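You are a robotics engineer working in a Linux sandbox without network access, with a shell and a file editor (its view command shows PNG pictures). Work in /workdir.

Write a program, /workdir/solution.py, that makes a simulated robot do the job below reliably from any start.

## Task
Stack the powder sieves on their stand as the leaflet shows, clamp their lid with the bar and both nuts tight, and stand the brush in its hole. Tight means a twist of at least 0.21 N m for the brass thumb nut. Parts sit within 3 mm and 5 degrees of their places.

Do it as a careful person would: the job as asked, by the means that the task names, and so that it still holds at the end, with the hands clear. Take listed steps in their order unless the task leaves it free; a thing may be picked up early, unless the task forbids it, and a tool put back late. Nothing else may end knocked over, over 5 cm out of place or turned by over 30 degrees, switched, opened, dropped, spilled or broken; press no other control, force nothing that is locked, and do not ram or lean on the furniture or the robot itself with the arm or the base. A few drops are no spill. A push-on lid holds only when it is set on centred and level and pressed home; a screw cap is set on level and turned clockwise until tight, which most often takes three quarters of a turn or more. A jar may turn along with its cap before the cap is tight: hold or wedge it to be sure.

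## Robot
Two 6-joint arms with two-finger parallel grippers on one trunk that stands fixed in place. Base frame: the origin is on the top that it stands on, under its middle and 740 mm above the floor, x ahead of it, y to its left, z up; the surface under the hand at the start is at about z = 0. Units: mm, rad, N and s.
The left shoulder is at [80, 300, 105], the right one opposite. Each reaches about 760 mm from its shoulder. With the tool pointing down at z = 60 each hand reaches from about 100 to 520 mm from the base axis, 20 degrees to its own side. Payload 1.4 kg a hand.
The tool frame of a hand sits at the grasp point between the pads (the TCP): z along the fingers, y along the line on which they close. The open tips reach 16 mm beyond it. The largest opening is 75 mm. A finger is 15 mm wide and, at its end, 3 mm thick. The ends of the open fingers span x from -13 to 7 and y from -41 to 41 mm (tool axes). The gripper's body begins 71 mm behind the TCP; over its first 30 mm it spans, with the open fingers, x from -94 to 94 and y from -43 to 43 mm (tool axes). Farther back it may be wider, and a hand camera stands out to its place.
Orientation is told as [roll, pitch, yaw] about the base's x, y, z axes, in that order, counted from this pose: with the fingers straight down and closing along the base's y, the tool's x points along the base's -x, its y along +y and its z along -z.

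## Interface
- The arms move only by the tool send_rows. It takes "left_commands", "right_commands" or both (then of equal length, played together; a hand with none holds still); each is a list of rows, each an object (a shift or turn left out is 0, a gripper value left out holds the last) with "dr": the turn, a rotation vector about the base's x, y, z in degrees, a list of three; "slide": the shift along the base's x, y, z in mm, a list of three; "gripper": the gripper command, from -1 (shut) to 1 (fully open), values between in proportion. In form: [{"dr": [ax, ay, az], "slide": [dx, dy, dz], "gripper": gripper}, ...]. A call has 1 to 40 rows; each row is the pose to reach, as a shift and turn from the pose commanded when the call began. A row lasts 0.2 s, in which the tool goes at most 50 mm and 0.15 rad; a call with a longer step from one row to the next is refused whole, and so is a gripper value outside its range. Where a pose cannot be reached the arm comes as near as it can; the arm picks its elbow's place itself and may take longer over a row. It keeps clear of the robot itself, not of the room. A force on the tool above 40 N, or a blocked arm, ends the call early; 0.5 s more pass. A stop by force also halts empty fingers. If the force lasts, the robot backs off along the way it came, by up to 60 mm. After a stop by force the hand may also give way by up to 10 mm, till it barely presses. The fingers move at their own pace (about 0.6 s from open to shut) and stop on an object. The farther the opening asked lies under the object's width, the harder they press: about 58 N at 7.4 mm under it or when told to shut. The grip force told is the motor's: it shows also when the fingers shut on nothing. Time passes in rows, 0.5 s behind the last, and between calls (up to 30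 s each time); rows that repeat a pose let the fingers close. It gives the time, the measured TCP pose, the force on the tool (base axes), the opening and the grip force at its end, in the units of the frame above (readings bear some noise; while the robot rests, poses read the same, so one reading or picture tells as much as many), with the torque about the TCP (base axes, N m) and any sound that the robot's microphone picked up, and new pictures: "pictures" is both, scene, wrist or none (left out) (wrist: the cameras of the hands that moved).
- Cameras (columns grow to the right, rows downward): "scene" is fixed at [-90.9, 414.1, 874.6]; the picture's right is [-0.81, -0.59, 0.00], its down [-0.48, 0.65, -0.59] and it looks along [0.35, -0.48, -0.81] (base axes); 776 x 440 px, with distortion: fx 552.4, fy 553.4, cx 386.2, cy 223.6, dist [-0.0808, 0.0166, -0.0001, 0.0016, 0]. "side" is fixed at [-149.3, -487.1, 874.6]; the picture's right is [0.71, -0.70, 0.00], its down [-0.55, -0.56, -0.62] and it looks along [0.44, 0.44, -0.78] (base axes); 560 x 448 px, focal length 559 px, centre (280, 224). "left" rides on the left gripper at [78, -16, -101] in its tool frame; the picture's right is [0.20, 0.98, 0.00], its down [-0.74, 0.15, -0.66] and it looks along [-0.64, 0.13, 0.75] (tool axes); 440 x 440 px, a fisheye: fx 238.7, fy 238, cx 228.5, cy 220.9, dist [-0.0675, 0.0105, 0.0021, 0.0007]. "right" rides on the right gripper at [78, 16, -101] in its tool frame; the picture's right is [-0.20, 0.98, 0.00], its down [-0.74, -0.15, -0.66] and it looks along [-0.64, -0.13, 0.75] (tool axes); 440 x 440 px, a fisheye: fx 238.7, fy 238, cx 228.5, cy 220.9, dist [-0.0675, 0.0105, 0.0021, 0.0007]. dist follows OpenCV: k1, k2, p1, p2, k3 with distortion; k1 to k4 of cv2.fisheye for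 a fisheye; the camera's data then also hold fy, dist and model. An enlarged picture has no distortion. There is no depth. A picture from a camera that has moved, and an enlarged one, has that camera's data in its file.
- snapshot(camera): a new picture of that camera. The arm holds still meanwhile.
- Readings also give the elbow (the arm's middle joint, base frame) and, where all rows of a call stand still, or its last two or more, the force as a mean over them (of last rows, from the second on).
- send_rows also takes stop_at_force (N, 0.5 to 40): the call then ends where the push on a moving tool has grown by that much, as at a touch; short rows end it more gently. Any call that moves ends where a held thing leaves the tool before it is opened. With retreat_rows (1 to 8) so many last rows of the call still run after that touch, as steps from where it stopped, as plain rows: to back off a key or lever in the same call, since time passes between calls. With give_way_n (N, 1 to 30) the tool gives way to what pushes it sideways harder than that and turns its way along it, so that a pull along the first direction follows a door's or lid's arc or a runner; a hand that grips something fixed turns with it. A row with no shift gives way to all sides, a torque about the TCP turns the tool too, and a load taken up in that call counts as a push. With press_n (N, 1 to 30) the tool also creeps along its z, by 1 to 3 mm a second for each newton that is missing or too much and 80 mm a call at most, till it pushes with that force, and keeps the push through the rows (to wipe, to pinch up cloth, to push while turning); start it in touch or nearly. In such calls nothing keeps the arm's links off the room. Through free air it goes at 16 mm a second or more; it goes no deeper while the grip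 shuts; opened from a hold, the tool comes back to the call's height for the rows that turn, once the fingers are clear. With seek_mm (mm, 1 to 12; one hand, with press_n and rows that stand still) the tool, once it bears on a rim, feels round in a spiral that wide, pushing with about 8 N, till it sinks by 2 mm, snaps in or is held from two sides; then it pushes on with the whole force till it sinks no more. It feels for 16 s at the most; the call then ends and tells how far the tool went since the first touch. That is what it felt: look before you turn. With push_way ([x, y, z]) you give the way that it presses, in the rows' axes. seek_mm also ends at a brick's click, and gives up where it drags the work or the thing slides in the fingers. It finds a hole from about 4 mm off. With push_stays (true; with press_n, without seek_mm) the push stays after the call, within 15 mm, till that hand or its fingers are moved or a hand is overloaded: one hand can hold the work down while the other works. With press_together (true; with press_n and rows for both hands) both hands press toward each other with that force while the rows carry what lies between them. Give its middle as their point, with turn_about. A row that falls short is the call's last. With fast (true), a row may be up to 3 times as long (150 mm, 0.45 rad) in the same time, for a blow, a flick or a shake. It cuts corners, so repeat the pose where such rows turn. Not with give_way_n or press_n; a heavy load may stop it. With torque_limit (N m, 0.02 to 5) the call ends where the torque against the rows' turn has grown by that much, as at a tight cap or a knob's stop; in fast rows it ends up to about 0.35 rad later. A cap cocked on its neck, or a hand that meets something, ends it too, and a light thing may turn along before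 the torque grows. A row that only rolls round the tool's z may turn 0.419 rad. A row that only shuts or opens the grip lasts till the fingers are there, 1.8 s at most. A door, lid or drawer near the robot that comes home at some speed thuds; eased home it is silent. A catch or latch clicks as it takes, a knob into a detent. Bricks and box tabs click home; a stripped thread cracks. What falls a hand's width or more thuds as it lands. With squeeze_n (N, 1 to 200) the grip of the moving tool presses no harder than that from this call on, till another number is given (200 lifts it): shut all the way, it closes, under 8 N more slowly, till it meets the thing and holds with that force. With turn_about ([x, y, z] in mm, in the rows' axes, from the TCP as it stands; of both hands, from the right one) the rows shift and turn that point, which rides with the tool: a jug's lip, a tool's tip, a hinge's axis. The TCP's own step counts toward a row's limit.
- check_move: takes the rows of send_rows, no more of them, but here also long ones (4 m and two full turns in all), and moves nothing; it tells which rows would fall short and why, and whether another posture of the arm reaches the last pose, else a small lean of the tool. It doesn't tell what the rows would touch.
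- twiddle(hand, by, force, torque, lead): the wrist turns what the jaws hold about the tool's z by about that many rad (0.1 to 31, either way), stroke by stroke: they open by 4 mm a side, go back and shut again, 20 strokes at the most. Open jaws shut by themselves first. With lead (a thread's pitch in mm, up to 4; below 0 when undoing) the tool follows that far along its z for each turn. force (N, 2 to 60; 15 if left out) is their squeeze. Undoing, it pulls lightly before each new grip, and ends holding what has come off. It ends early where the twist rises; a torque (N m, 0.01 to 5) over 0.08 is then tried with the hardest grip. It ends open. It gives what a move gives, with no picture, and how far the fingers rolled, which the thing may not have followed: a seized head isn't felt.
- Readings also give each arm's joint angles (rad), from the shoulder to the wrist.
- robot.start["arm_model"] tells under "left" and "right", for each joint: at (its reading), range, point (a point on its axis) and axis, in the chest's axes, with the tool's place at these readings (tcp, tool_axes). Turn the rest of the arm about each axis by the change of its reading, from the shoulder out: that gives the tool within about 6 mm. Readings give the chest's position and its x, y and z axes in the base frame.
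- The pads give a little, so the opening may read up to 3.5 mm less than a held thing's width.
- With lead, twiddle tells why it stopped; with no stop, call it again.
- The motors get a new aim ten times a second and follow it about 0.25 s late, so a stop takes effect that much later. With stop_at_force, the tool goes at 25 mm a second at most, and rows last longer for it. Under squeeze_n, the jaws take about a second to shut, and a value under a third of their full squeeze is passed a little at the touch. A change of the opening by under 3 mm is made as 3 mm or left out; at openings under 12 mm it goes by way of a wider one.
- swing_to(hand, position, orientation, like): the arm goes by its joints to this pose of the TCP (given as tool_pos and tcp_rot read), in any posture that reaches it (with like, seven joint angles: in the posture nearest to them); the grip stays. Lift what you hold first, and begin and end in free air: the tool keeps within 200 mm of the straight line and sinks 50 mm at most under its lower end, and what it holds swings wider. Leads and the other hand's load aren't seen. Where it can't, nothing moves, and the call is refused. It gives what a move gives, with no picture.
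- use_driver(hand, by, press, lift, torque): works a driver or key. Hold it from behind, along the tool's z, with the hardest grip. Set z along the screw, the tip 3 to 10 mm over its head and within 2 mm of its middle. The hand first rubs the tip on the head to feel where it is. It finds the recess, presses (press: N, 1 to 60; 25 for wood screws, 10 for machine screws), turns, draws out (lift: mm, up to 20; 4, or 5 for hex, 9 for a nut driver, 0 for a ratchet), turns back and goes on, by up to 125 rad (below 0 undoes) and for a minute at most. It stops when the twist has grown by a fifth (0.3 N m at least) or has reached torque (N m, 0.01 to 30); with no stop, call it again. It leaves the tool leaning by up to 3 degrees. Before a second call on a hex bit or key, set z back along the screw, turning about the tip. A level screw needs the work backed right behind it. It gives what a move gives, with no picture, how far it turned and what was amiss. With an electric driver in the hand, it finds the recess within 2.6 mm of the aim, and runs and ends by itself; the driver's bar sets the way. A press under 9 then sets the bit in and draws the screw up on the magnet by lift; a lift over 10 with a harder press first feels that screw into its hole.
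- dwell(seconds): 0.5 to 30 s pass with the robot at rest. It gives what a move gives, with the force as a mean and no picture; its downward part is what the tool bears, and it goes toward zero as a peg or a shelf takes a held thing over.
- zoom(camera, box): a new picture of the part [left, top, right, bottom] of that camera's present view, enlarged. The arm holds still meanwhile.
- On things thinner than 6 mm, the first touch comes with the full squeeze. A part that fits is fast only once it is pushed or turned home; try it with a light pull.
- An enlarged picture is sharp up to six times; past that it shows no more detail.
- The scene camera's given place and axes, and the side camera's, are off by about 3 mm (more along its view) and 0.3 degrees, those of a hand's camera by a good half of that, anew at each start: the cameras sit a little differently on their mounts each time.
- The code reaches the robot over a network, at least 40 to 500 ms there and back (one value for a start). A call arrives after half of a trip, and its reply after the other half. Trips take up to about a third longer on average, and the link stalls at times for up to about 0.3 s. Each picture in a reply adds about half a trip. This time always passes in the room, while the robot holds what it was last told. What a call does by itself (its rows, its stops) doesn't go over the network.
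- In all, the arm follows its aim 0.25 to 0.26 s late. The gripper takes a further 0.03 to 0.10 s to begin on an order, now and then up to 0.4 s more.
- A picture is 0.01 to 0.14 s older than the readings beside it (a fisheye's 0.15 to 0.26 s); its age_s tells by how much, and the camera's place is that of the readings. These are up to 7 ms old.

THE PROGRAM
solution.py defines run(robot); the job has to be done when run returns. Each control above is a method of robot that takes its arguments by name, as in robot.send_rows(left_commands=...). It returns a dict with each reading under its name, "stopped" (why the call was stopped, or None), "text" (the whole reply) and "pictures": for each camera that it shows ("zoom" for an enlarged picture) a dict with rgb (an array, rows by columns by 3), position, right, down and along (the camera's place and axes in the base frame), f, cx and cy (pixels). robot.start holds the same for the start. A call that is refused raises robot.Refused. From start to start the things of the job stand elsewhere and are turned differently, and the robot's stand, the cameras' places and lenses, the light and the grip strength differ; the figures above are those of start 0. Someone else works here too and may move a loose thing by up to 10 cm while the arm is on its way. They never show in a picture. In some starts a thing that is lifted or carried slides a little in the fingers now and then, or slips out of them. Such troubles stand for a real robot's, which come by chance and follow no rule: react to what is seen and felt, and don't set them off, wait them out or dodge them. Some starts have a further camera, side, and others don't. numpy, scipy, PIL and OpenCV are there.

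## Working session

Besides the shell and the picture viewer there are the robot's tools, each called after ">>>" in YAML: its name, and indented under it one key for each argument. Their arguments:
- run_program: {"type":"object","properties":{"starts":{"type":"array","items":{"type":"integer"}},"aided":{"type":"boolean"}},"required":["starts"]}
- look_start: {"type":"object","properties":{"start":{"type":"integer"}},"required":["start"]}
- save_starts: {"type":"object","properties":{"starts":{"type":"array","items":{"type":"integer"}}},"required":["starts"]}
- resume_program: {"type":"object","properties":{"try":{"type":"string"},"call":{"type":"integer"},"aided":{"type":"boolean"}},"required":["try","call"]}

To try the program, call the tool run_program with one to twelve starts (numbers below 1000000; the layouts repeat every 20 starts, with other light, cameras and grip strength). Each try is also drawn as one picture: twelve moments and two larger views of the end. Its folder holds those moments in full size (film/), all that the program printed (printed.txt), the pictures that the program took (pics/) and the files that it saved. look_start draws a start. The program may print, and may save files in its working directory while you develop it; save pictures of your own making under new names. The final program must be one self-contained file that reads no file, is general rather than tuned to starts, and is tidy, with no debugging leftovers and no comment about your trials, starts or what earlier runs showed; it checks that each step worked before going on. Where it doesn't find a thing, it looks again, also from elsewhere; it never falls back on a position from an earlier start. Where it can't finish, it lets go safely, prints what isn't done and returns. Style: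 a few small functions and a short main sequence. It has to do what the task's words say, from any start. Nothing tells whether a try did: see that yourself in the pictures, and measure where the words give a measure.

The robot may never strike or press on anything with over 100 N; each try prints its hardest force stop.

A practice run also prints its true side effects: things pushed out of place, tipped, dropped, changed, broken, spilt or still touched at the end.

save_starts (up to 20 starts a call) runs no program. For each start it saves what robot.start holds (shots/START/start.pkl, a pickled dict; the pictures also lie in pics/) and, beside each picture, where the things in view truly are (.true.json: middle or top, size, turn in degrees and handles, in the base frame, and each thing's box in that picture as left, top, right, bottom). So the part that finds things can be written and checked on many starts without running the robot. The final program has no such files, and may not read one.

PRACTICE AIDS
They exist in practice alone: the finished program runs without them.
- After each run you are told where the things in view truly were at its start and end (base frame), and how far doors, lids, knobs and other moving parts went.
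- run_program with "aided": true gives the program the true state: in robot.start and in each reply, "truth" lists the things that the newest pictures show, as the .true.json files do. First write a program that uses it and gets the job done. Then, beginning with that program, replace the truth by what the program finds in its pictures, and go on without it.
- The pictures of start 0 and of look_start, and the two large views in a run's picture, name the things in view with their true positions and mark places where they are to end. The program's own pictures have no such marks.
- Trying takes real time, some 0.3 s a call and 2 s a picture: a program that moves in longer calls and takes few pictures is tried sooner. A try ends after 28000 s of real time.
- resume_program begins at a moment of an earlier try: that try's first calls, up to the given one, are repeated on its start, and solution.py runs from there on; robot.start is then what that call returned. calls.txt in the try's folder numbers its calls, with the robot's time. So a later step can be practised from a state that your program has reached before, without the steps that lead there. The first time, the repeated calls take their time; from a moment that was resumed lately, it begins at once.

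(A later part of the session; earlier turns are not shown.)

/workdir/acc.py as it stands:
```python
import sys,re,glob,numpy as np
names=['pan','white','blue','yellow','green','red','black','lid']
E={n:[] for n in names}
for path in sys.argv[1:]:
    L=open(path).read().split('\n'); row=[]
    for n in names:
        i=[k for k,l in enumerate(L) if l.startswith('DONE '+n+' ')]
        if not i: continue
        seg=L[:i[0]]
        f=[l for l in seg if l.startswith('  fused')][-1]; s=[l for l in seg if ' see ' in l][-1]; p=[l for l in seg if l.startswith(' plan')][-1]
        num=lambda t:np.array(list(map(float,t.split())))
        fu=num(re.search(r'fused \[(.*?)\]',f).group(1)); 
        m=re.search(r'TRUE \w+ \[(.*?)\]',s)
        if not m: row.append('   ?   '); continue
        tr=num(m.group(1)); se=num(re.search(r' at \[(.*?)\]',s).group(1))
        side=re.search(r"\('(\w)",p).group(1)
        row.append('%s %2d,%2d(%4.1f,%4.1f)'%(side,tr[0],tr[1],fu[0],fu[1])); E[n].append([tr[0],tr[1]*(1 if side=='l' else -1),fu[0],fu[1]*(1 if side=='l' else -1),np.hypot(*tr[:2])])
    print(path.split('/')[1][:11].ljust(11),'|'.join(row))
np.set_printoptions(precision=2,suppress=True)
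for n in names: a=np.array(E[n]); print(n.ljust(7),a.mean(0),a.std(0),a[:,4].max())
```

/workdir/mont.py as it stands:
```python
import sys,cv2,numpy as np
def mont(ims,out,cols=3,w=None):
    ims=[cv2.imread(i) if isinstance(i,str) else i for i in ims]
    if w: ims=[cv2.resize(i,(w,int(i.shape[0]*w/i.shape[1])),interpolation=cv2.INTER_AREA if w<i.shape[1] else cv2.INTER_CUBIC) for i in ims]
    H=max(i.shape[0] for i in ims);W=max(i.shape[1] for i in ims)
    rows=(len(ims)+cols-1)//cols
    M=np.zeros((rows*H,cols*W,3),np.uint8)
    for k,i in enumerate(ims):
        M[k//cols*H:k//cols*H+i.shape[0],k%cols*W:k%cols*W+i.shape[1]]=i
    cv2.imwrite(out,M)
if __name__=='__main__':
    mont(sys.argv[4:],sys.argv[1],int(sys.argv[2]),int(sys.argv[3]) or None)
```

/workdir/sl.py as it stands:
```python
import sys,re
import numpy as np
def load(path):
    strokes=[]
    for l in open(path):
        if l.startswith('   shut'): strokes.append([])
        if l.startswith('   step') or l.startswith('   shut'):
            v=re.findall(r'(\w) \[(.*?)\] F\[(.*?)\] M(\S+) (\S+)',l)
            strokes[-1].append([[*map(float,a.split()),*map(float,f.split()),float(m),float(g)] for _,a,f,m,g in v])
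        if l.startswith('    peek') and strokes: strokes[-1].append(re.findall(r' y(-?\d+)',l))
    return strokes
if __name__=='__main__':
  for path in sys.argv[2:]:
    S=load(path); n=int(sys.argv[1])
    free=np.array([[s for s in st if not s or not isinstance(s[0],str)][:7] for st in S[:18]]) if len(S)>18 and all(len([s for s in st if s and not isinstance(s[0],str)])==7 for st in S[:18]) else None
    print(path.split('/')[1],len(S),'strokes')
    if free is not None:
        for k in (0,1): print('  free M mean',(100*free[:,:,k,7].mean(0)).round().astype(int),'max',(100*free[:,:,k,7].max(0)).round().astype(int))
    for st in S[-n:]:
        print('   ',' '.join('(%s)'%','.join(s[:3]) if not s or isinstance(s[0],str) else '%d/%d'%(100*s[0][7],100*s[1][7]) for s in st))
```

```bash
cd /workdir; grep -n "PRINT\|DONE\|SAVED" runs/035_start27/log.txt | head -50; echo; awk '/SAVED right_nut/,0' runs/035_start27/log.txt | cut -c1-220 | head -70
```

```text
26:SAVED pan [t49 c28 cpu10 04:34]
86:DONE pan [t187 c141 cpu34 04:38]
87:SAVED white [t187 c141 cpu34 04:38]
90:PRINT white: a part is not where it was expected [t197 c148 cpu36 04:38]
126:DONE white [t316 c239 cpu47 04:40]
127:SAVED blue [t316 c239 cpu47 04:40]
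156:DONE blue [t412 c310 cpu58 04:42]
157:SAVED yellow [t412 c310 cpu58 04:42]
186:DONE yellow [t508 c383 cpu69 04:44]
187:SAVED green [t508 c383 cpu69 04:44]
216:DONE green [t598 c454 cpu79 04:46]
217:SAVED red [t598 c454 cpu79 04:46]
246:DONE red [t686 c526 cpu87 04:48]
247:SAVED black [t686 c526 cpu87 04:48]
276:DONE black [t787 c609 cpu97 04:50]
277:SAVED lid [t787 c609 cpu97 04:50]
317:DONE lid [t928 c707 cpu122 04:52]
318:SAVED bar [t928 c707 cpu122 04:52]
325:PRINT bar: stopped in row 6 (left hand): the held thing left the tool; the commanded pose is now the measured one [t966 c739 cpu125 04:53]
362:DONE bar [t1117 c844 cpu155 04:55]
363:SAVED left_nut [t1117 c844 cpu155 04:55]
392:DONE left nut [t1205 c918 cpu166 04:57]
393:SAVED right_nut [t1205 c918 cpu166 04:57]
400:PRINT right nut: stopped in row 8 (right hand): the held thing left the tool; the commanded pose is now the measured one [t1236 c943 cpu168 04:58]
471:PRINT right nut: not found: right nut [t1470 c1091 cpu194 05:01]
547:PRINT right nut: not found: right nut [t1701 c1245 cpu214 05:04]
619:PRINT right nut: not found: right nut [t1933 c1397 cpu237 05:08]
693:PRINT right nut: not found: right nut [t2139 c1545 cpu264 05:11]
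770:PRINT right nut: not found: right nut [t2363 c1698 cpu298 05:15]
845:PRINT right nut: not found: right nut [t2588 c1849 cpu328 05:18]
921:PRINT right nut: not found: right nut [t2773 c1995 cpu358 05:20]
937:    _persist(room,step,name); log('DONE',name,now())

SAVED right_nut [t1205 c918 cpu166 04:57]
 plan right nut [  81.6 -102.    11.8] t0 route ('right', (0, 0, 13), 35, 100, 2, 12, (45, 2, 21)) [t1205 c919 cpu167 04:57]
   see 247 r nut d [-1.2  1.9 -2.7  0.3  0.3 15.4] 0.77 at [  79.9 -103.6    9. ] t0 TRUE nut [  82. -103.   12.] t0 y-109
   see 248 r nut d [ 0.1  0.1 -0.8  0.2 -0.1  0.9] 0.83 at [  79.8 -103.5    8.2] t0 TRUE nut [  82. -103.   12.] t0 y-109
   grip 25.7 60.7 F [-3.8  0.   0.3]
   see 249 r nut d [ -0.8  -0.    0.3  -0.2   0.1 -13.8] 0.79 at [  80.4 -103.7   52.4] t0 TRUE nut [  82. -103.   56.] t0 y-109
  NOTE right ['heard: thud', 'stopped in row 8 (right hand): the held thing left the tool; cp is now the measured one'] F [ 1.3 -0.2  1.9] gap 0.0 at [ 62.8 -86.7 240.3] [t1236 c943 cpu168 04:58]
PRINT right nut: stopped in row 8 (right hand): the held thing left the tool; the commanded pose is now the measured one [t1236 c943 cpu168 04:58]
     command < command < follow < travel < put < install < persist
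 view 250 left [ 87.  136.1 191.9] [t1247 c951 cpu169 04:58]
   see 251 l stand d [0.3 0.9 1.3 0.1 0.1 0.1] 0.78 at [-2.3  2.9 -2.3] t1 TRUE stand [ 0.   0.  11.5] t0 y-90
  stand [0. 0. 0. 0. 0. 0.] [t1247 c952 cpu169 04:58]
 view 252 right [  35.3 -136.5  263.8] [t1255 c957 cpu170 04:58]
  lost ['right nut']
 view 253 right [ 61.3 -96.9 191.5] [t1259 c961 cpu171 04:58]
   see 254 r nut d [-1.3  1.8  2.5 -0.4 -0.3  5.6] 0.23 at [  88.1 -106.1   12.9] t5 TRUE nut [  91. -103.   17.] t90 y-172
  lost ['right nut']
 view 255 left [ 15.7 283.5 199.5] [t1264 c966 cpu172 04:58]
  lost ['right nut']
 view 256 right [  70.9 -218.8  184.8] [t1268 c970 cpu172 04:58]
   see 257 r nut d [ 0.2  0.6 -0.3 -0.8  0.6  6. ] 0.28 at [  89.3 -109.5    3.6] t4 TRUE nut [  91. -103.   17.] t90 y-172
  lost ['right nut']
 view 258 left [ 12.9 328.2 194.2] [t1278 c976 cpu173 04:58]
  lost ['right nut']
 view 259 right [  81.7 -103.6  217.4] [t1282 c980 cpu174 04:58]
   see 260 r nut d [ 0.6 -0.3 -2.7 -1.2 -1.3 -0.2] 0.24 at [  90.2 -108.1   11.6] t2 TRUE nut [  91. -103.   17.] t90 y-172
  lost ['right nut']
 view 261 right [  23.6 -323.1  274.2] [t1287 c985 cpu175 04:58]
  lost ['right nut']
 view 262 left [ 35.9 366.1 214.8] [t1299 c990 cpu175 04:58]
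  lost ['right nut']
 view 263 left [-39.  121.4 264.8] [t1304 c994 cpu176 04:59]
  lost ['right nut']
 view 264 right [ 146.2 -220.2  246.2] [t1315 c999 cpu177 04:59]
  lost ['right nut']
 view 265 left [ 34.1 313.  157.1] [t1324 c1004 cpu177 04:59]
  lost ['right nut']
 view 266 right [  -5.  -198.2  217.3] [t1334 c1009 cpu178 04:59]
  lost ['right nut']
 view 267 left [ 96.2 502.5 211.3] [t1345 c1014 cpu179 04:59]
  lost ['right nut']
 view 268 right [-113.6  -32.3  287.4] [t1356 c1019 cpu180 04:59]
  lost ['right nut']
 view 269 right [  -8.4 -331.8  289.4] [t1368 c1024 cpu181 04:59]
  lost ['right nut']
 view 270 left [ 19.7 491.2 192.8] [t1371 c1028 cpu181 04:59]
  lost ['right nut']
 view 271 right [-66.1  -7.5 204.7] [t1384 c1033 cpu183 05:00]
  lost ['right nut']
 view 272 right [  67.8 -291.7  161.3] [t1390 c1037 cpu184 05:00]
  lost ['right nut']
 view 273 left [ 31.6 131.3 186.5] [t1396 c1041 cpu185 05:00]
   see 274 l nut d [ 0.1 -3.3 -2.1 -0.5 -0.5  0.6] 0.34 at [  86.7 -101.6   11.8] t5 TRUE nut [  91. -103.   17.] t90 y-172
  lost ['right nut']
 view 275 left [-24.8 460.4 207. ] [t1406 c1047 cpu186 05:00]
  lost ['right nut']
 view 276 right [  13.3 -278.9  257.4] [t1417 c1052 cpu187 05:00]
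  lost ['right nut']
 view 277 right [ -29.2 -175.8  222.5] [t1422 c1056 cpu188 05:00]
  lost ['right nut']
 view 278 left [ 52.5 335.8 196.8] [t1427 c1060 cpu189 05:00]
  lost ['right nut']
 view 279 right [-112.8   65.3  235.8] [t1432 c1064 cpu190 05:00]
  lost ['right nut']
 view 280 left [ -5.5 477.8 244.1] [t1443 c1069 cpu190 05:01]
  lost ['right nut']
 view 281 left [ 16.9 109.8 259.1] [t1449 c1073 cpu191 05:01]
   see 282 l nut d [-1.9  1.4  2.8  2.3  1.6  8.6] 0.28 at [ 88.4 -99.8  11. ] t3 TRUE nut [  91. -103.   17.] t90 y-172
  lost ['right nut']
 view 283 right [123.  -49.1 217.9] [t1455 c1078 cpu192 05:01]
```

```bash
cd /workdir; python3 acc.py runs/035_*/log.txt; python3 sl.py 2 runs/035_start{20,26,31,32,34,37,39,22,30,25}/log.txt | grep -v "free M"; for s in 26 32 27 25 34; do echo == $s; grep -B4 -A1 "PRINT" runs/035_start$s/log.txt | cut -c1-200 | head -20; done
```

```text
035_start20 l  0, 1( 0.2, 0.6)|r  0, 0(-0.3,-0.6)|r  0, 0( 0.1,-0.1)|r  1,-1(-0.1,-0.8)|r  0, 0( 0.0, 0.1)|r  0, 0(-0.6, 0.0)|r -2, 2(-0.7, 0.9)|r  1, 1( 0.8, 0.7)
035_start21 l  0, 1( 0.2, 0.5)|l  1, 1( 1.0, 0.6)|r  0, 0(-0.2,-0.5)|l  1, 1( 1.0, 0.4)|r  0, 0(-0.1,-0.3)|l -1, 0(-0.6,-0.0)|r  0, 1( 0.3, 0.9)|l  1, 1( 0.6, 0.4)
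035_start22 r  1, 0( 0.4, 0.2)|l  0, 0( 0.2, 0.5)|r  0, 0(-0.3,-0.1)|l  0, 1( 0.2, 0.7)|r  0,-1( 0.1,-0.9)|l  0, 1( 0.6, 0.8)|r  0, 1(-0.1,-0.0)|l -1, 0(-0.6,-0.3)
035_start25 l  0, 0(-0.1,-0.2)|l  0, 0( 0.3,-0.3)|r  1, 0( 0.8,-0.0)|l  1, 1( 0.6, 0.6)|l  0, 1( 0.3, 1.1)|r  0, 1( 0.1, 1.0)|l  0, 1(-0.2, 1.2)|l  1, 1( 0.7, 0.8)
035_start26 r  0, 0( 0.3,-0.7)|l  1, 1( 0.7, 0.5)|r  1, 0( 0.6,-0.5)|l  0, 0(-0.5, 0.2)|l  0, 0(-0.1,-0.0)|l  0, 0(-0.1, 0.3)|l -2,-1(-1.2,-0.3)|l  0, 0(-0.1, 0.4)
035_start27 r  1, 0( 0.5,-0.7)|l  0, 1( 0.1, 0.6)|r  1, 1( 0.6, 0.6)|l  1, 1( 0.5, 1.0)|r  0, 1(-0.3, 0.3)|r  0, 0(-0.4,-0.6)|l  0, 1(-0.0, 0.4)|l  0, 0(-0.3, 0.0)
035_start30 r  1, 0( 0.4,-0.3)|l  1, 0( 0.8,-0.1)|r  0, 0( 0.1,-0.9)|l -1, 0(-1.1, 0.3)|r  6, 0( 3.8,-1.3)|l  4, 0( 3.4,-1.5)|l  7, 1( 3.7,-0.3)|l  5,-1( 3.6,-2.1)
035_start31 l  1, 0( 0.7,-0.3)|l  0, 0( 0.6, 0.2)|r  1, 0( 1.0,-0.5)|l -1, 0(-0.8,-0.2)|r  0, 0(-0.6,-0.3)|l -1, 0(-0.6, 0.3)|r  1, 0( 0.4, 0.4)|r  1, 0( 1.0,-0.1)
035_start32 l -1, 0(-0.6, 0.2)|l  0, 1(-0.2, 0.3)|r  1, 0( 0.4,-0.6)|l  1, 0( 0.6, 0.0)|l  1, 0( 0.7,-0.3)|l  0, 0( 0.3, 0.1)|l -1,-1(-0.1,-0.5)|l  0,-1( 0.7,-0.9)
035_start34 r  0, 1(-0.2,-0.2)|r  1, 0( 0.8,-0.2)|r  1, 0( 0.5,-0.4)|l  0, 0(-0.3, 0.3)|r  1, 0( 0.1,-0.4)|l  0, 1( 0.1, 0.5)|r  0, 0(-0.5,-0.1)|r  0, 0( 0.0,-0.3)
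035_start37 r  1, 0( 0.5,-0.4)|r  0, 0( 0.2,-0.4)|r  0, 1(-0.5, 0.4)|l -1, 0(-0.4, 0.2)|r  1, 0( 0.9,-0.1)|l  1, 0( 0.7,-0.3)|l  0, 1(-0.3, 0.4)|r  1, 0( 0.5, 0.1)
035_start39 r  1, 0( 0.4,-0.3)|l  0, 0( 0.7, 0.1)|r  1, 0( 0.8, 0.3)|l  0, 0( 0.4, 0.1)|l  0, 0( 0.4, 0.4)|r  0, 1( 0.4,-0.0)|l  0, 0( 0.5, 0.2)|r -1, 0(-0.4, 0.6)
pan     [0.42 0.08 0.22 0.27 0.83] [0.64 0.49 0.35 0.33 0.37] 1.0
white   [0.33 0.33 0.41 0.3  0.57] [0.47 0.47 0.4  0.28 0.59] 1.4142135623730951
blue    [ 0.58 -0.17  0.33  0.19  0.7 ] [0.49 0.37 0.46 0.43 0.51] 1.4142135623730951
yellow  [0.17 0.42 0.01 0.37 0.89] [0.8  0.49 0.61 0.33 0.54] 1.4142135623730951
green   [0.75 0.08 0.43 0.34 1.  ] [1.64 0.49 1.09 0.5  1.58] 6.0
red     [ 0.25  0.    0.27 -0.02  0.92] [1.23 0.58 1.04 0.63 1.04] 4.0
black   [ 0.25 -0.17  0.15 -0.08  1.63] [2.2  0.99 1.16 0.57 1.81] 7.0710678118654755
lid     [ 0.67 -0.08  0.54 -0.22  1.2 ] [1.49 0.64 1.05 0.74 1.29] 5.0990195135927845
035_start20 25 strokes
    -2/-9 10/11 12/8 15/10 11/14 9/7 10/8
    -1/-5 13/9 20/13 24/20 (-67,-156,-90) 33/35 (-81,-170,-90) 46/59 (-95,176,-91)
035_start26 28 strokes
    -14/-9 -14/32 (22,-33,-91) -14/40 (22,-46,-91) -14/47 (22,-59,-91)
    1/12 65/51 (20,-71,-92)
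035_start31 25 strokes
    -8/-2 11/12 7/8 10/10 11/13 15/11 15/19
    -3/-7 14/19 32/32 (-49,-50,-90) 46/46 (-63,-63,-91)
035_start32 26 strokes
    7/-2 8/8 13/9 14/13 (80,-109,-90) 19/16 27/26 (50,-137,-90) 28/33 (35,-151,-90)
    12/5 53/44 (23,-163,-91)
035_start34 25 strokes
    -3/-1 10/5 10/9 11/9 13/9 11/14 11/11
    -9/-3 14/13 24/26 (175,-95,-90) 41/40 (160,-108,-91) 47/53 (146,-122,-94)
035_start37 25 strokes
    4/8 9/8 8/10 8/11 10/12 12/12 8/9
    -6/-3 15/14 18/21 30/33 (71,-109,-90) 46/50 (56,-123,-91)
035_start39 25 strokes
    -6/3 12/9 11/11 12/13 13/13 12/13 20/18
    -12/1 18/24 (-80,-125,-91) 36/43 (-94,-138,-93) 49/43 (-109,-139,-93)
035_start22 25 strokes
    -9/-3 8/10 13/10 9/10 7/12 9/11 16/16
    -5/-1 26/18 (-35,101,-90) 35/44 (-49,87,-91) 49/44 (-64,86,-91)
035_start30 25 strokes
    -6/-11 8/9 10/6 9/7 10/10 12/6 12/11
    -1/0 11/19 35/27 (-5,85,-93) 51/40 (-19,71,-94) 51/56 (-19,56,-94)
035_start25 27 strokes
    -6/-6 -6/51 (116,15,-93)
    18/-13 80/53 (104,11,-93)
== 26
DONE yellow [t582 c392 cpu74 04:46]
SAVED green [t582 c392 cpu74 04:46]
 plan green [181.7   0.3  10.7] t0 route ('left', (0, 0, 26), 12, 75, 2, 17, (0, 4, 12)) [t582 c393 cpu76 04:46]
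   see 132 l sieve d [ -5.8 -11.2  -2.8   0.6  -1.    0. ] 0.08 at [191.   -8.1   7.9] t1 TRUE green [174. -62.  12.] t0 y112
PRINT green: a part is not where it was expected [t593 c400 cpu77 04:47]
     see < close_in < take < install < persist
== 32
DONE yellow [t678 c403 cpu75 04:46]
SAVED green [t678 c403 cpu75 04:46]
 plan green [  75.1 -188.8   11.7] t1 route ('left', (0, 0, 26), 12, -44, 2, 18, (0, 5, 12)) [t678 c404 cpu77 04:46]
   see 124 l sieve d [ 3.8 16.3 12.  -0.2 -0.4 -0. ] 0.03 at [  89.3 -180.1   23.8] t0 TRUE green [  -4. -201.   12.] t0 y-87
PRINT green: a part is not where it was expected [t692 c411 cpu79 04:46]
     see < close_in < take < install < persist
--
   grip 5.0 52.4 F [ 0.7 -0.2  3.8]
   see 151 l sieve d [-0.1 -1.1  0.1 -0.2 10.2 -0. ] 0.81 at [-129.2  174.3   44. ] t11 TRUE red [-120.  176.   44.] t10 y-172
 plan red [  25.6 -174.2   12. ] t0 route ('left', (0, 0, 26), 12, 0, 2, 18, (0, 2, 12)) [t906 c539 cpu103 04:50]
  NOTE left ['stopped in row 8 (left hand): the held thing left the tool; cp is now the measured one'] F [ 0.1 -0.8 -0.4] gap 0.0 at [ 24.5 177.  156.1] [t916 c542 cpu106 04:50]
PRINT red: stopped in row 8 (left hand): the held thing left the tool; the commanded pose is now the measured one [t916 c542 cpu106 04:50]
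     command < command < follow < travel < set_down < clear_hands < persist
== 27
DONE pan [t187 c141 cpu34 04:38]
SAVED white [t187 c141 cpu34 04:38]
 plan white [-126.3  224.4    0.5] t0 route ('left', (0, 0, 26), 5, -45, 2, 20, (0, 5, 13)) [t187 c142 cpu36 04:38]
   see 60 l sieve d [  5.7 -13.5   6.8   0.4   1.4   0. ] 0.11 at [-131.8  210.8    7.2] t2 TRUE white [-177.  186.    0.] t0 y-34
PRINT white: a part is not where it was expected [t197 c148 cpu36 04:38]
     see < close_in < take < install < persist
--
   see 203 l bar d [ 0.5  0.2 -0.9 -0.5 -0.2 -0.1] 0.74 at [136.5 194.6  18.8] t1 TRUE bar [140. 195.  24.] t0 y-90
   grip 22.8 60.5 F [-0.6 -0.5 -0.5]
   see 204 l bar d [0.1 0.4 2.1 0.1 0.1 0.1] 0.71 at [137.  194.6  64.6] t1 TRUE bar [141. 194.  69.] t1 y-90
  NOTE left ['stopped in row 6 (left hand): the held thing left the tool; cp is now the measured one'] F [-0.4 -0.1  0.4] gap 0.0 at [121.2 116.1 163.1] [t966 c739 cpu125 04:53]
PRINT bar: stopped in row 6 (left hand): the held thing left the tool; the commanded pose is now the measured one [t966 c739 cpu125 04:53]
     command < command < follow < travel < put < install < persist
--
   see 248 r nut d [ 0.1  0.1 -0.8  0.2 -0.1  0.9] 0.83 at [  79.8 -103.5    8.2] t0 TRUE nut [  82. -103.   12.] t0 y-109
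   grip 25.7 60.7 F [-3.8  0.   0.3]
   see 249 r nut d [ -0.8  -0.    0.3  -0.2   0.1 -13.8] 0.79 at [  80.4 -103.7   52.4] t0 TRUE nut [  82. -103.   56.] t0 y-109
  NOTE right ['heard: thud', 'stopped in row 8 (right hand): the held thing left the tool; cp is now the measured one'] F [ 1.3 -0.2  1.9] gap 0.0 at [ 62.8 -86.7 240.3] [t1236 c943 cpu168 04:58]
PRINT right nut: stopped in row 8 (right hand): the held thing left the tool; the commanded pose is now the measured one [t1236 c943 cpu168 04:58]
     command < command < follow < travel < put < install < persist
== 25
  short: right hand would fall short: row 32, 33, 34, 35 (row 32: the arm would meet the robot's body; short by 7.0 mm and 0.017 rad; no clear posture reaches the last pose from h
  short: right hand would fall short: row 21, 22 (row 21: the arm would meet the robot's body; short by 6.0 mm and 0.017 rad; no clear posture reaches the last pose from here; it 
 plan pan [-123.  -291.2    1. ] t0 route ('left', (0, 0, 26), 35, -120, 2, 18, (0, 3, 11)) [t127 c77 cpu26 04:36]
   see 37 l sieve d [ 7.9 -3.7 11.5  1.1 -0.1 -0. ] 0.11 at [-130.2 -296.1   12.6] t1 TRUE pan [-138. -210.    0.] t0 y166
PRINT pan: a part is not where it was expected [t144 c85 cpu28 04:36]
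     see < close_in < take < install < persist
== 34
   see 202 r lid d [ 0.   0.3 -0.7  0.1  0.1 -0. ] 0.60 at [ -25.7 -346.2    6.2] t18 TRUE lid [ -18. -349.    7.] t18 y165
   grip 18.6 55.6 F [ 0.7 -0.5  1.1]
   see 203 r lid d [-0.9 -0.2 -0.4 -0.2  0.3  0. ] 0.57 at [ -24.7 -358.1   48.3] t18 TRUE lid [ -17. -361.   48.] t19 y166
  NOTE right ['heard: thud', 'stopped in row 9 (right hand): the held thing left the tool; cp is now the measured one'] F [-0.1 -0.4  0. ] gap 0.0 at [  54.  -204.8  231.6] [t937 c612 cpu125 04:52]
PRINT lid: stopped in row 9 (right hand): the held thing left the tool; the commanded pose is now the measured one [t937 c612 cpu125 04:52]
     command < command < follow < travel < put < install < persist
```

```bash
cd /workdir; awk '/SAVED green/,/DONE green/' runs/035_start30/log.txt | cut -c1-200 | grep -v "stand d" ; awk '/SAVED left_nut/,/DONE left nut/' runs/035_start30/log.txt | cut -c1-200 | grep -v "see "
```

```text
SAVED green [t459 c356 cpu82 04:44]
 plan green [128.9 -53.9   6.3] t1 route ('right', (0, 0, 26), 12, -45, 2, 13, (59, 4, 10)) [t459 c357 cpu84 04:44]
   see 117 r sieve d [ 4.9 -1.4  4.7 -0.1 -0.8  0. ] 0.73 at [131.4 -58.5  10.9] t0 TRUE green [132. -56.  12.] t0 y69
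   see 118 r sieve d [-0.2  0.5  1.4  0.2  0.  -0. ] 0.72 at [131.5 -58.   12.3] t0 TRUE green [132. -56.  12.] t0 y69
   grip 36.7 0.1 F [0.3 0.9 0.1]
   see 119 r sieve d [ 0.8 -0.5 -1.3 -2.4  0.8 -0.1] 0.75 at [131.3 -59.7  53. ] t2 TRUE green [132. -56.  54.] t2 y70
  watch from [-162.3  235.8  134.6] [t509 c391 cpu88 04:45]
   see 120 r sieve d [-0.1  0.  -0.3  0.1  0.4  0. ] 0.79 at [-85.3  -1.2 135.4] t0 TRUE green [-85.  -2. 135.] t1 y175
  learn left [-0.7 -0.1  0. ] off [-0.2  0.   0.1 -0.3  0.1 -1.6] [-4.  -1.   0.2]
  learn right [-0.9 -1.2 -1.2] off [-0.3  0.2 -0.4  1.1  0.   0.9] [-0.1 -1.3 -1.4]
   see 123 r sieve d [-0.3  0.1 -0.6  0.5  0.9  0. ] 0.70 at [ -1.3   1.1 136.1] t1 TRUE green [ -3.   5. 137.] t2 y176
   see 126 l sieve d [-0.9  1.8  0.8  0.4 -0.5 -0.1] 0.73 at [ -8.4   5.  135.5] t1 TRUE green [ -3.   5. 137.] t2 y176
  fused [ -7.2   3.8 135.2  -0.2   0.3  60.6] TRUE green [ -3.   5. 137.] t2 y176 F [-2.5  5.8  8.3]
   see 127 r sieve d [ 1.3 -0.2 -1.   0.4  0.5  0. ] 0.74 at [ -1.1   5.2 121.4] t1 TRUE green [  3.   7. 124.] t3 y176
   see 130 l sieve d [-2.5  2.9  0.2 -0.6 -1.4  1.2] 0.71 at [ -6.5   6.7 120.4] t1 TRUE green [  3.   6. 124.] t3 y176
  fused [ -4.6   5.  120.8   0.7   0.3  60.7] TRUE green [  3.   6. 124.] t3 y176 F [-6.2  6.4 -0.3]
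   see 131 r sieve d [ 2.9 -0.4 -0.8  0.3  0.4  0. ] 0.78 at [  0.    1.9 122.2] t1 TRUE green [  5.   1. 126.] t3 y175
   see 134 l sieve d [-1.3  2.1  0.4  0.1 -0.8  0.9] 0.71 at [ -8.3   0.1 122.2] t1 TRUE green [  5.   0. 126.] t3 y175
  fused [ -6.9  -1.1 122.2  -0.4  -0.   62. ] TRUE green [  5.   0. 126.] t3 y175 F [-6.9  3.2 -3.2]
   see 135 r sieve d [ 1.7 -0.2 -0.7  0.3  0.4  0. ] 0.79 at [ -1.    0.9 122.6] t1 TRUE green [ 10.   0. 126.] t4 y173
   see 138 l sieve d [-2.7  3.4  0.3 -0.4 -1.4  0.1] 0.65 at [ -8.3  -0.4 121.7] t1 TRUE green [ 10.   0. 126.] t4 y173
  fused [ -6.1  -2.3 122.   -0.5   0.1  60.2] TRUE green [ 10.   0. 126.] t4 y173 F [-7.7 -1.5 -4.4]
   see 139 r sieve d [ 3.2 -0.6 -1.   0.2  0.4  0. ] 0.81 at [  0.    0.1 121.7] t1 TRUE green [ 14.  -1. 126.] t5 y173
   see 142 l sieve d [-3.8  4.6  0.5 -1.5 -2.2 -0.7] 0.62 at [ -6.9  -0.2 121. ] t2 TRUE green [ 15.  -1. 126.] t5 y173
  fused [ -3.8  -2.7 121.4  -0.7   1.   60.1] TRUE green [ 15.  -1. 126.] t5 y173 F [-6.3  2.2 -0.3]
PRINT green: it does not line up [t566 c456 cpu97 04:48]
     line_up < put < install < persist
  short: left hand would fall short: row 18, 19, 20, 21, 22, 23, 24, 25, 26, 27, 28, 29, 30, 31, 32, 33, 34, 35 (row 18: the arm would meet the other arm; short by 25.0 mm and 0.0
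  short: left hand would fall short: row 20, 21, 22, 23, 24, 25, 26, 27, 28, 29, 30, 31, 32, 33, 34, 35, 36, 37, 38 (row 20: the arm would meet the other arm; short by 9.0 mm and 
  short: left hand would fall short: row 11, 12, 13, 14, 15, 16, 17, 18, 19, 20 (row 11: the arm would meet the other arm; short by 9.0 mm and 0.052 rad; no clear posture reaches 
 plan green [116. -71.  12.] t0 route ('right', (0, 0, 26), 28, 105, 2, 17, (0, 3, 11)) [t575 c464 cpu100 04:48]
   see 143 r sieve d [ 4.4 -0.6 -1.8  0.5  0.9 -0. ] 0.78 at [126.6 -78.1  54.2] t2 TRUE green [126. -75.  55.] t2 y158
  NOTE right ["stopped in row 18 (right hand): touch"] F [-4.8 -3.9 -0.5] gap 38.5 at [120.2 -84.4  43.9] [t591 c469 cpu104 04:49]
  let go [t595 c471 cpu104 04:49]
 view 144 left [ 55.1  42.6 292.6] [t606 c479 cpu105 04:49]
  stand [ 3.7 -1.   0.   0.   0.  -3. ] [t606 c480 cpu105 04:49]
 plan green [123.7 -83.6  13. ] t3 route ('right', (0, 0, 26), 20, 117, 2, 19, (-2, 3, 11)) [t611 c484 cpu108 04:49]
   see 146 r sieve d [ 1.6  0.6 -1.2  0.  -3.6  0. ] 0.75 at [122.5 -82.5  11.7] t1 TRUE green [125. -83.  12.] t0 y157
   see 147 r sieve d [ 0.1  0.1  0.2 -0.   0.1 -0. ] 0.70 at [122.3 -82.5  11.9] t1 TRUE green [125. -83.  12.] t0 y157
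   grip 36.0 0.1 F [3.  1.8 5. ]
   see 148 r sieve d [-0.2  0.  -0.9  1.3  0.8 -0.1] 0.71 at [121.7 -83.8  55.9] t1 TRUE green [124. -83.  56.] t2 y157
  watch from [  4.7 292.9 124.9] [t656 c511 cpu111 04:50]
   see 149 r sieve d [-0.1  0.1 -0.2 -0.   0.4  0. ] 0.70 at [-56.9   3.9 136.8] t1 TRUE green [-57.   5. 137.] t1 y37
  learn left [ 0.3 -0.8  0.8] off [-0.1  0.   0.1 -0.3  0.1 -1.6] [-3.9 -1.   0.2]
  learn right [-2.6  0.  -1. ] off [-0.3  0.3 -0.4  1.1  0.   0.9] [-0.4 -1.6 -1.5]
   see 152 r sieve d [ 0.5  0.  -0.7  0.1 -0.5  0. ] 0.76 at [  5.2   1.2 136. ] t1 TRUE green [  7.   3. 137.] t1 y36
   see 155 l sieve d [ 0.1 -0.7 -0.7  0.1 -0.  -0.2] 0.69 at [  5.8   0.4 135.7] t1 TRUE green [  7.   3. 137.] t1 y36
  fused [  5.7   1.1 136.1   0.3  -0.6  -3.4] TRUE green [  7.   3. 137.] t1 y36 F [-1.1 -2.6 -2.7]
   see 156 r sieve d [-0.1  0.1  0.4  0.1 -0.  -0. ] 0.73 at [  4.2  -0.9 123.6] t0 TRUE green [  5.   1. 124.] t0 y37
   see 159 l sieve d [ 0.3  0.  -0.5  0.2 -0.2  0.3] 0.74 at [  3.7  -0.  123.1] t0 TRUE green [  5.   1. 124.] t0 y37
  fused [  3.7  -0.1 123.2   0.1  -0.1  -2.8] TRUE green [  5.   1. 124.] t0 y37 F [-2.5 -2.  -2.8]
  NOTE right ["stopped in row 6 (right hand): touch"] F [-3.2 -4.2 -2.4] gap 37.4 at [  2.5  -3.7 147.3] [t684 c543 cpu113 04:50]
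  NOTE right ["stopped in row 4 (right hand): touch"] F [-3.3 -4.8 -2.6] gap 37.4 at [  3.3  -2.8 146.9] [t691 c545 cpu113 04:50]
   see 160 r sieve d [-0.1 -0.  -0.3 -0.3  0.   0. ] 0.77 at [  2.9  -2.3 134.4] t1 TRUE green [  6.  -2. 135.] t1 y37
   see 163 l sieve d [ 0.3  0.  -0.7  0.1 -0.1 -0.1] 0.68 at [  4.5  -3.4 133.7] t1 TRUE green [  6.  -2. 135.] t1 y37
  fused [  4.6  -3.5 133.9  -0.8   0.3  -3.2] TRUE green [  6.  -2. 135.] t1 y37 F [3.2 5.2 2.4]
   see 164 r sieve d [-0.4  0.1  0.5 -0.1  0.2 -0.1] 0.74 at [  3.6  -1.2 123.7] t1 TRUE green [  5.   1. 124.] t0 y37
   see 167 l sieve d [ 0.3  0.  -0.6  0.1 -0.2  0.3] 0.74 at [  3.3  -0.8 122.7] t0 TRUE green [  5.   1. 124.] t1 y37
  fused [  3.3  -0.9 122.8  -0.5   0.3  -3. ] TRUE green [  5.   1. 124.] t1 y37 F [2.8 5.7 2.3]
   see 168 r sieve d [-0.1 -0.1  0.1 -0.2  0.2 -0.1] 0.74 at [  4.3  -2.  113.1] t0 TRUE green [  6.   0. 114.] t0 y37
   see 171 l sieve d [ 0.1  0.1 -0.4  0.2  0.1  0.2] 0.81 at [  3.7  -1.2 112.8] t0 TRUE green [  6.   0. 114.] t0 y37
  fused [  3.8  -1.3 112.9  -0.1  -0.   -3.1] TRUE green [  6.   0. 114.] t0 y37 F [2.4 6.  3.5]
  let go [t713 c571 cpu116 04:51]
   see 172 l sieve d [ 0.  -0.1 -1.2  0.1 -0.   0. ] 0.75 at [  3.8  -1.1 112.8] t0 TRUE green [  6.   0. 114.] t0 y38
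DONE green [t725 c578 cpu118 04:51]
SAVED left_nut [t1064 c861 cpu171 04:57]
 plan left nut [ 208.6 -192.1   11.8] t1 route ('right', (0, 0, 13), 40, 97, 2, 12, (87, 2, 21)) [t1064 c862 cpu172 04:57]
   grip 46.4 0.2 F [ 0.2  0.2 -0.4]
   grip 25.9 52.4 F [ 5.6 -0.2  3.4]
PRINT left nut: there is no room for the hand [t1091 c883 cpu173 04:58]
     travel < put < install < persist
 plan left nut [115.  -35.6  12. ] t0 route ('left', (0, 0, 13), 35, -105, 2, 13, (-62, 2, 21)) [t1091 c884 cpu174 04:58]
  NOTE right ["stopped in row 18 (right hand): touch"] F [-1.3 -0.5  0.4] gap 25.9 at [107.8 -39.   31.7] [t1101 c889 cpu174 04:58]
  let go [t1105 c891 cpu174 04:58]
 plan left nut [111.3 -35.3  12.1] t4 route ('left', (0, 0, 13), 30, 30, 2, 13, (-47, 2, 17)) [t1110 c895 cpu176 04:58]
   grip 25.9 52.0 F [ 3.  -5.6  3.7]
  watch from [-164.9 -185.5  115.1] [t1159 c925 cpu187 04:59]
  learn left [-0.8 -0.6  0. ] off [-0.   0.4 -0.2 -0.2  0.1 -1.7] [-5.1 -0.7 -0.2]
  learn right [-1.9 -0.6 -0.2] off [-0.2  0.4 -0.8  1.4 -0.   1. ] [-1.2 -2.2 -2.8]
  fused [  7.   52.7 232.3  -0.1  -0.1 -48.4] TRUE nut [  8.  55. 233.] t0 y27 F [ 1.8 -1.5  2.8]
  fused [  6.5  52.9 226.   -0.   -0.4 -48.2] TRUE nut [  7.  55. 227.] t0 y27 F [-0.3  0.7 -2.6]
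  fused [  6.9  53.7 214.    0.1  -0.3 -48.5] TRUE nut [  8.  55. 215.] t0 y27 F [ 3.3 -2.1  5.3]
  let go [t1196 c966 cpu193 05:00]
DONE left nut [t1205 c973 cpu193 05:00]
```

```bash
cd /workdir; cp -r src bak/src_035
cat ed.py; cat devlib.py; ls runs/035_start21 | head -20; python3 mont.py v/a.png 3 500 runs/035_start21/o232_rnut.jpg runs/035_start21/o233_rnut.jpg runs/035_start21/o226_rnut.jpg runs/035_start27/o254_rnut.jpg runs/035_start27/o260_rnut.jpg runs/035_start27/o274_lnut.jpg
```

```text
def edit(p,*pairs):
    s=open(p).read()
    for a,b in pairs:
        assert s.count(a)==1,(p,a,s.count(a)); s=s.replace(a,b)
    open(p,'w').write(s)
import pickle,sys,glob,json
exec(''.join(open(f).read() for f in sorted(glob.glob('/workdir/src/*.py'))))
from mont import mont
np.set_printoptions(precision=2,suppress=True,linewidth=170)
def show(v,items,s=2,r=12):
    im=cv2.resize(v.lens['rgb'][:,:,::-1],None,fx=s,fy=s,interpolation=cv2.INTER_CUBIC).copy()
    for shape,T,*c in items:
        u=v.outline(shape,T)[1]
        for p in (u+.5)*s-.5: cv2.circle(im,(int(p[0]*16),int(p[1]*16)),r,(255,0,255),-1,cv2.LINE_AA,4)
    return im
def loadv(f):
    tag,lens,png,cam,Ts,dep,stack=pickle.load(open(f,'rb')); v=View(dict(lens,rgb=cv2.imdecode(png,1)),cam); v.depth=cv2.imdecode(dep,-1).astype(np.float32); v.Ts=Ts; v.stack=[Prism(*p) for p in stack]; return v
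def start_truth(run):
    l=open(run+'/log.txt').readline(); S=np.array(l[3:l.index(']')].split(),float); return S,eval(l[l.index(']')+1:])
class Fake:
    def __init__(s,i): s.start=pickle.load(open(f'shots/{i%20}/start.pkl','rb'))
    def check_move(s,**k): return {'text':''}
def restore(path,i=0):
    S,ds,rd=pickle.load(open('/workdir/runs/'+path,'rb')); room=Room.__new__(Room); room.arms=[]; room.robot=robot=Fake(i)
    for d in ds:
        a=Arm.__new__(Arm); a.__dict__.update(d); a.robot=robot; a.manner=a.manner and Grip(*a.manner); room.arms.append(a)
    room.arms[0].other,room.arms[1].other=room.arms[1],room.arms[0]
    room.__dict__.update(rd); room.stack=[Prism(*p) for p in room.stack]; room.looks={n:(PARTS[n].shape,*l) for n,l in room.looks.items()}
    return room,S
calls.txt
film
film.png
log.txt
o000_lwide.jpg
o000_lwide.pkl
o001_lstand.jpg
o001_lstand.pkl
o002_lwide.jpg
o002_lwide.pkl
o003_lstand.jpg
o003_lstand.pkl
o004_lwide.jpg
o004_lwide.pkl
o005_lstand.jpg
o005_lstand.pkl
o006_lwide.jpg
o006_lwide.pkl
o007_lstand.jpg
o007_lstand.pkl
```

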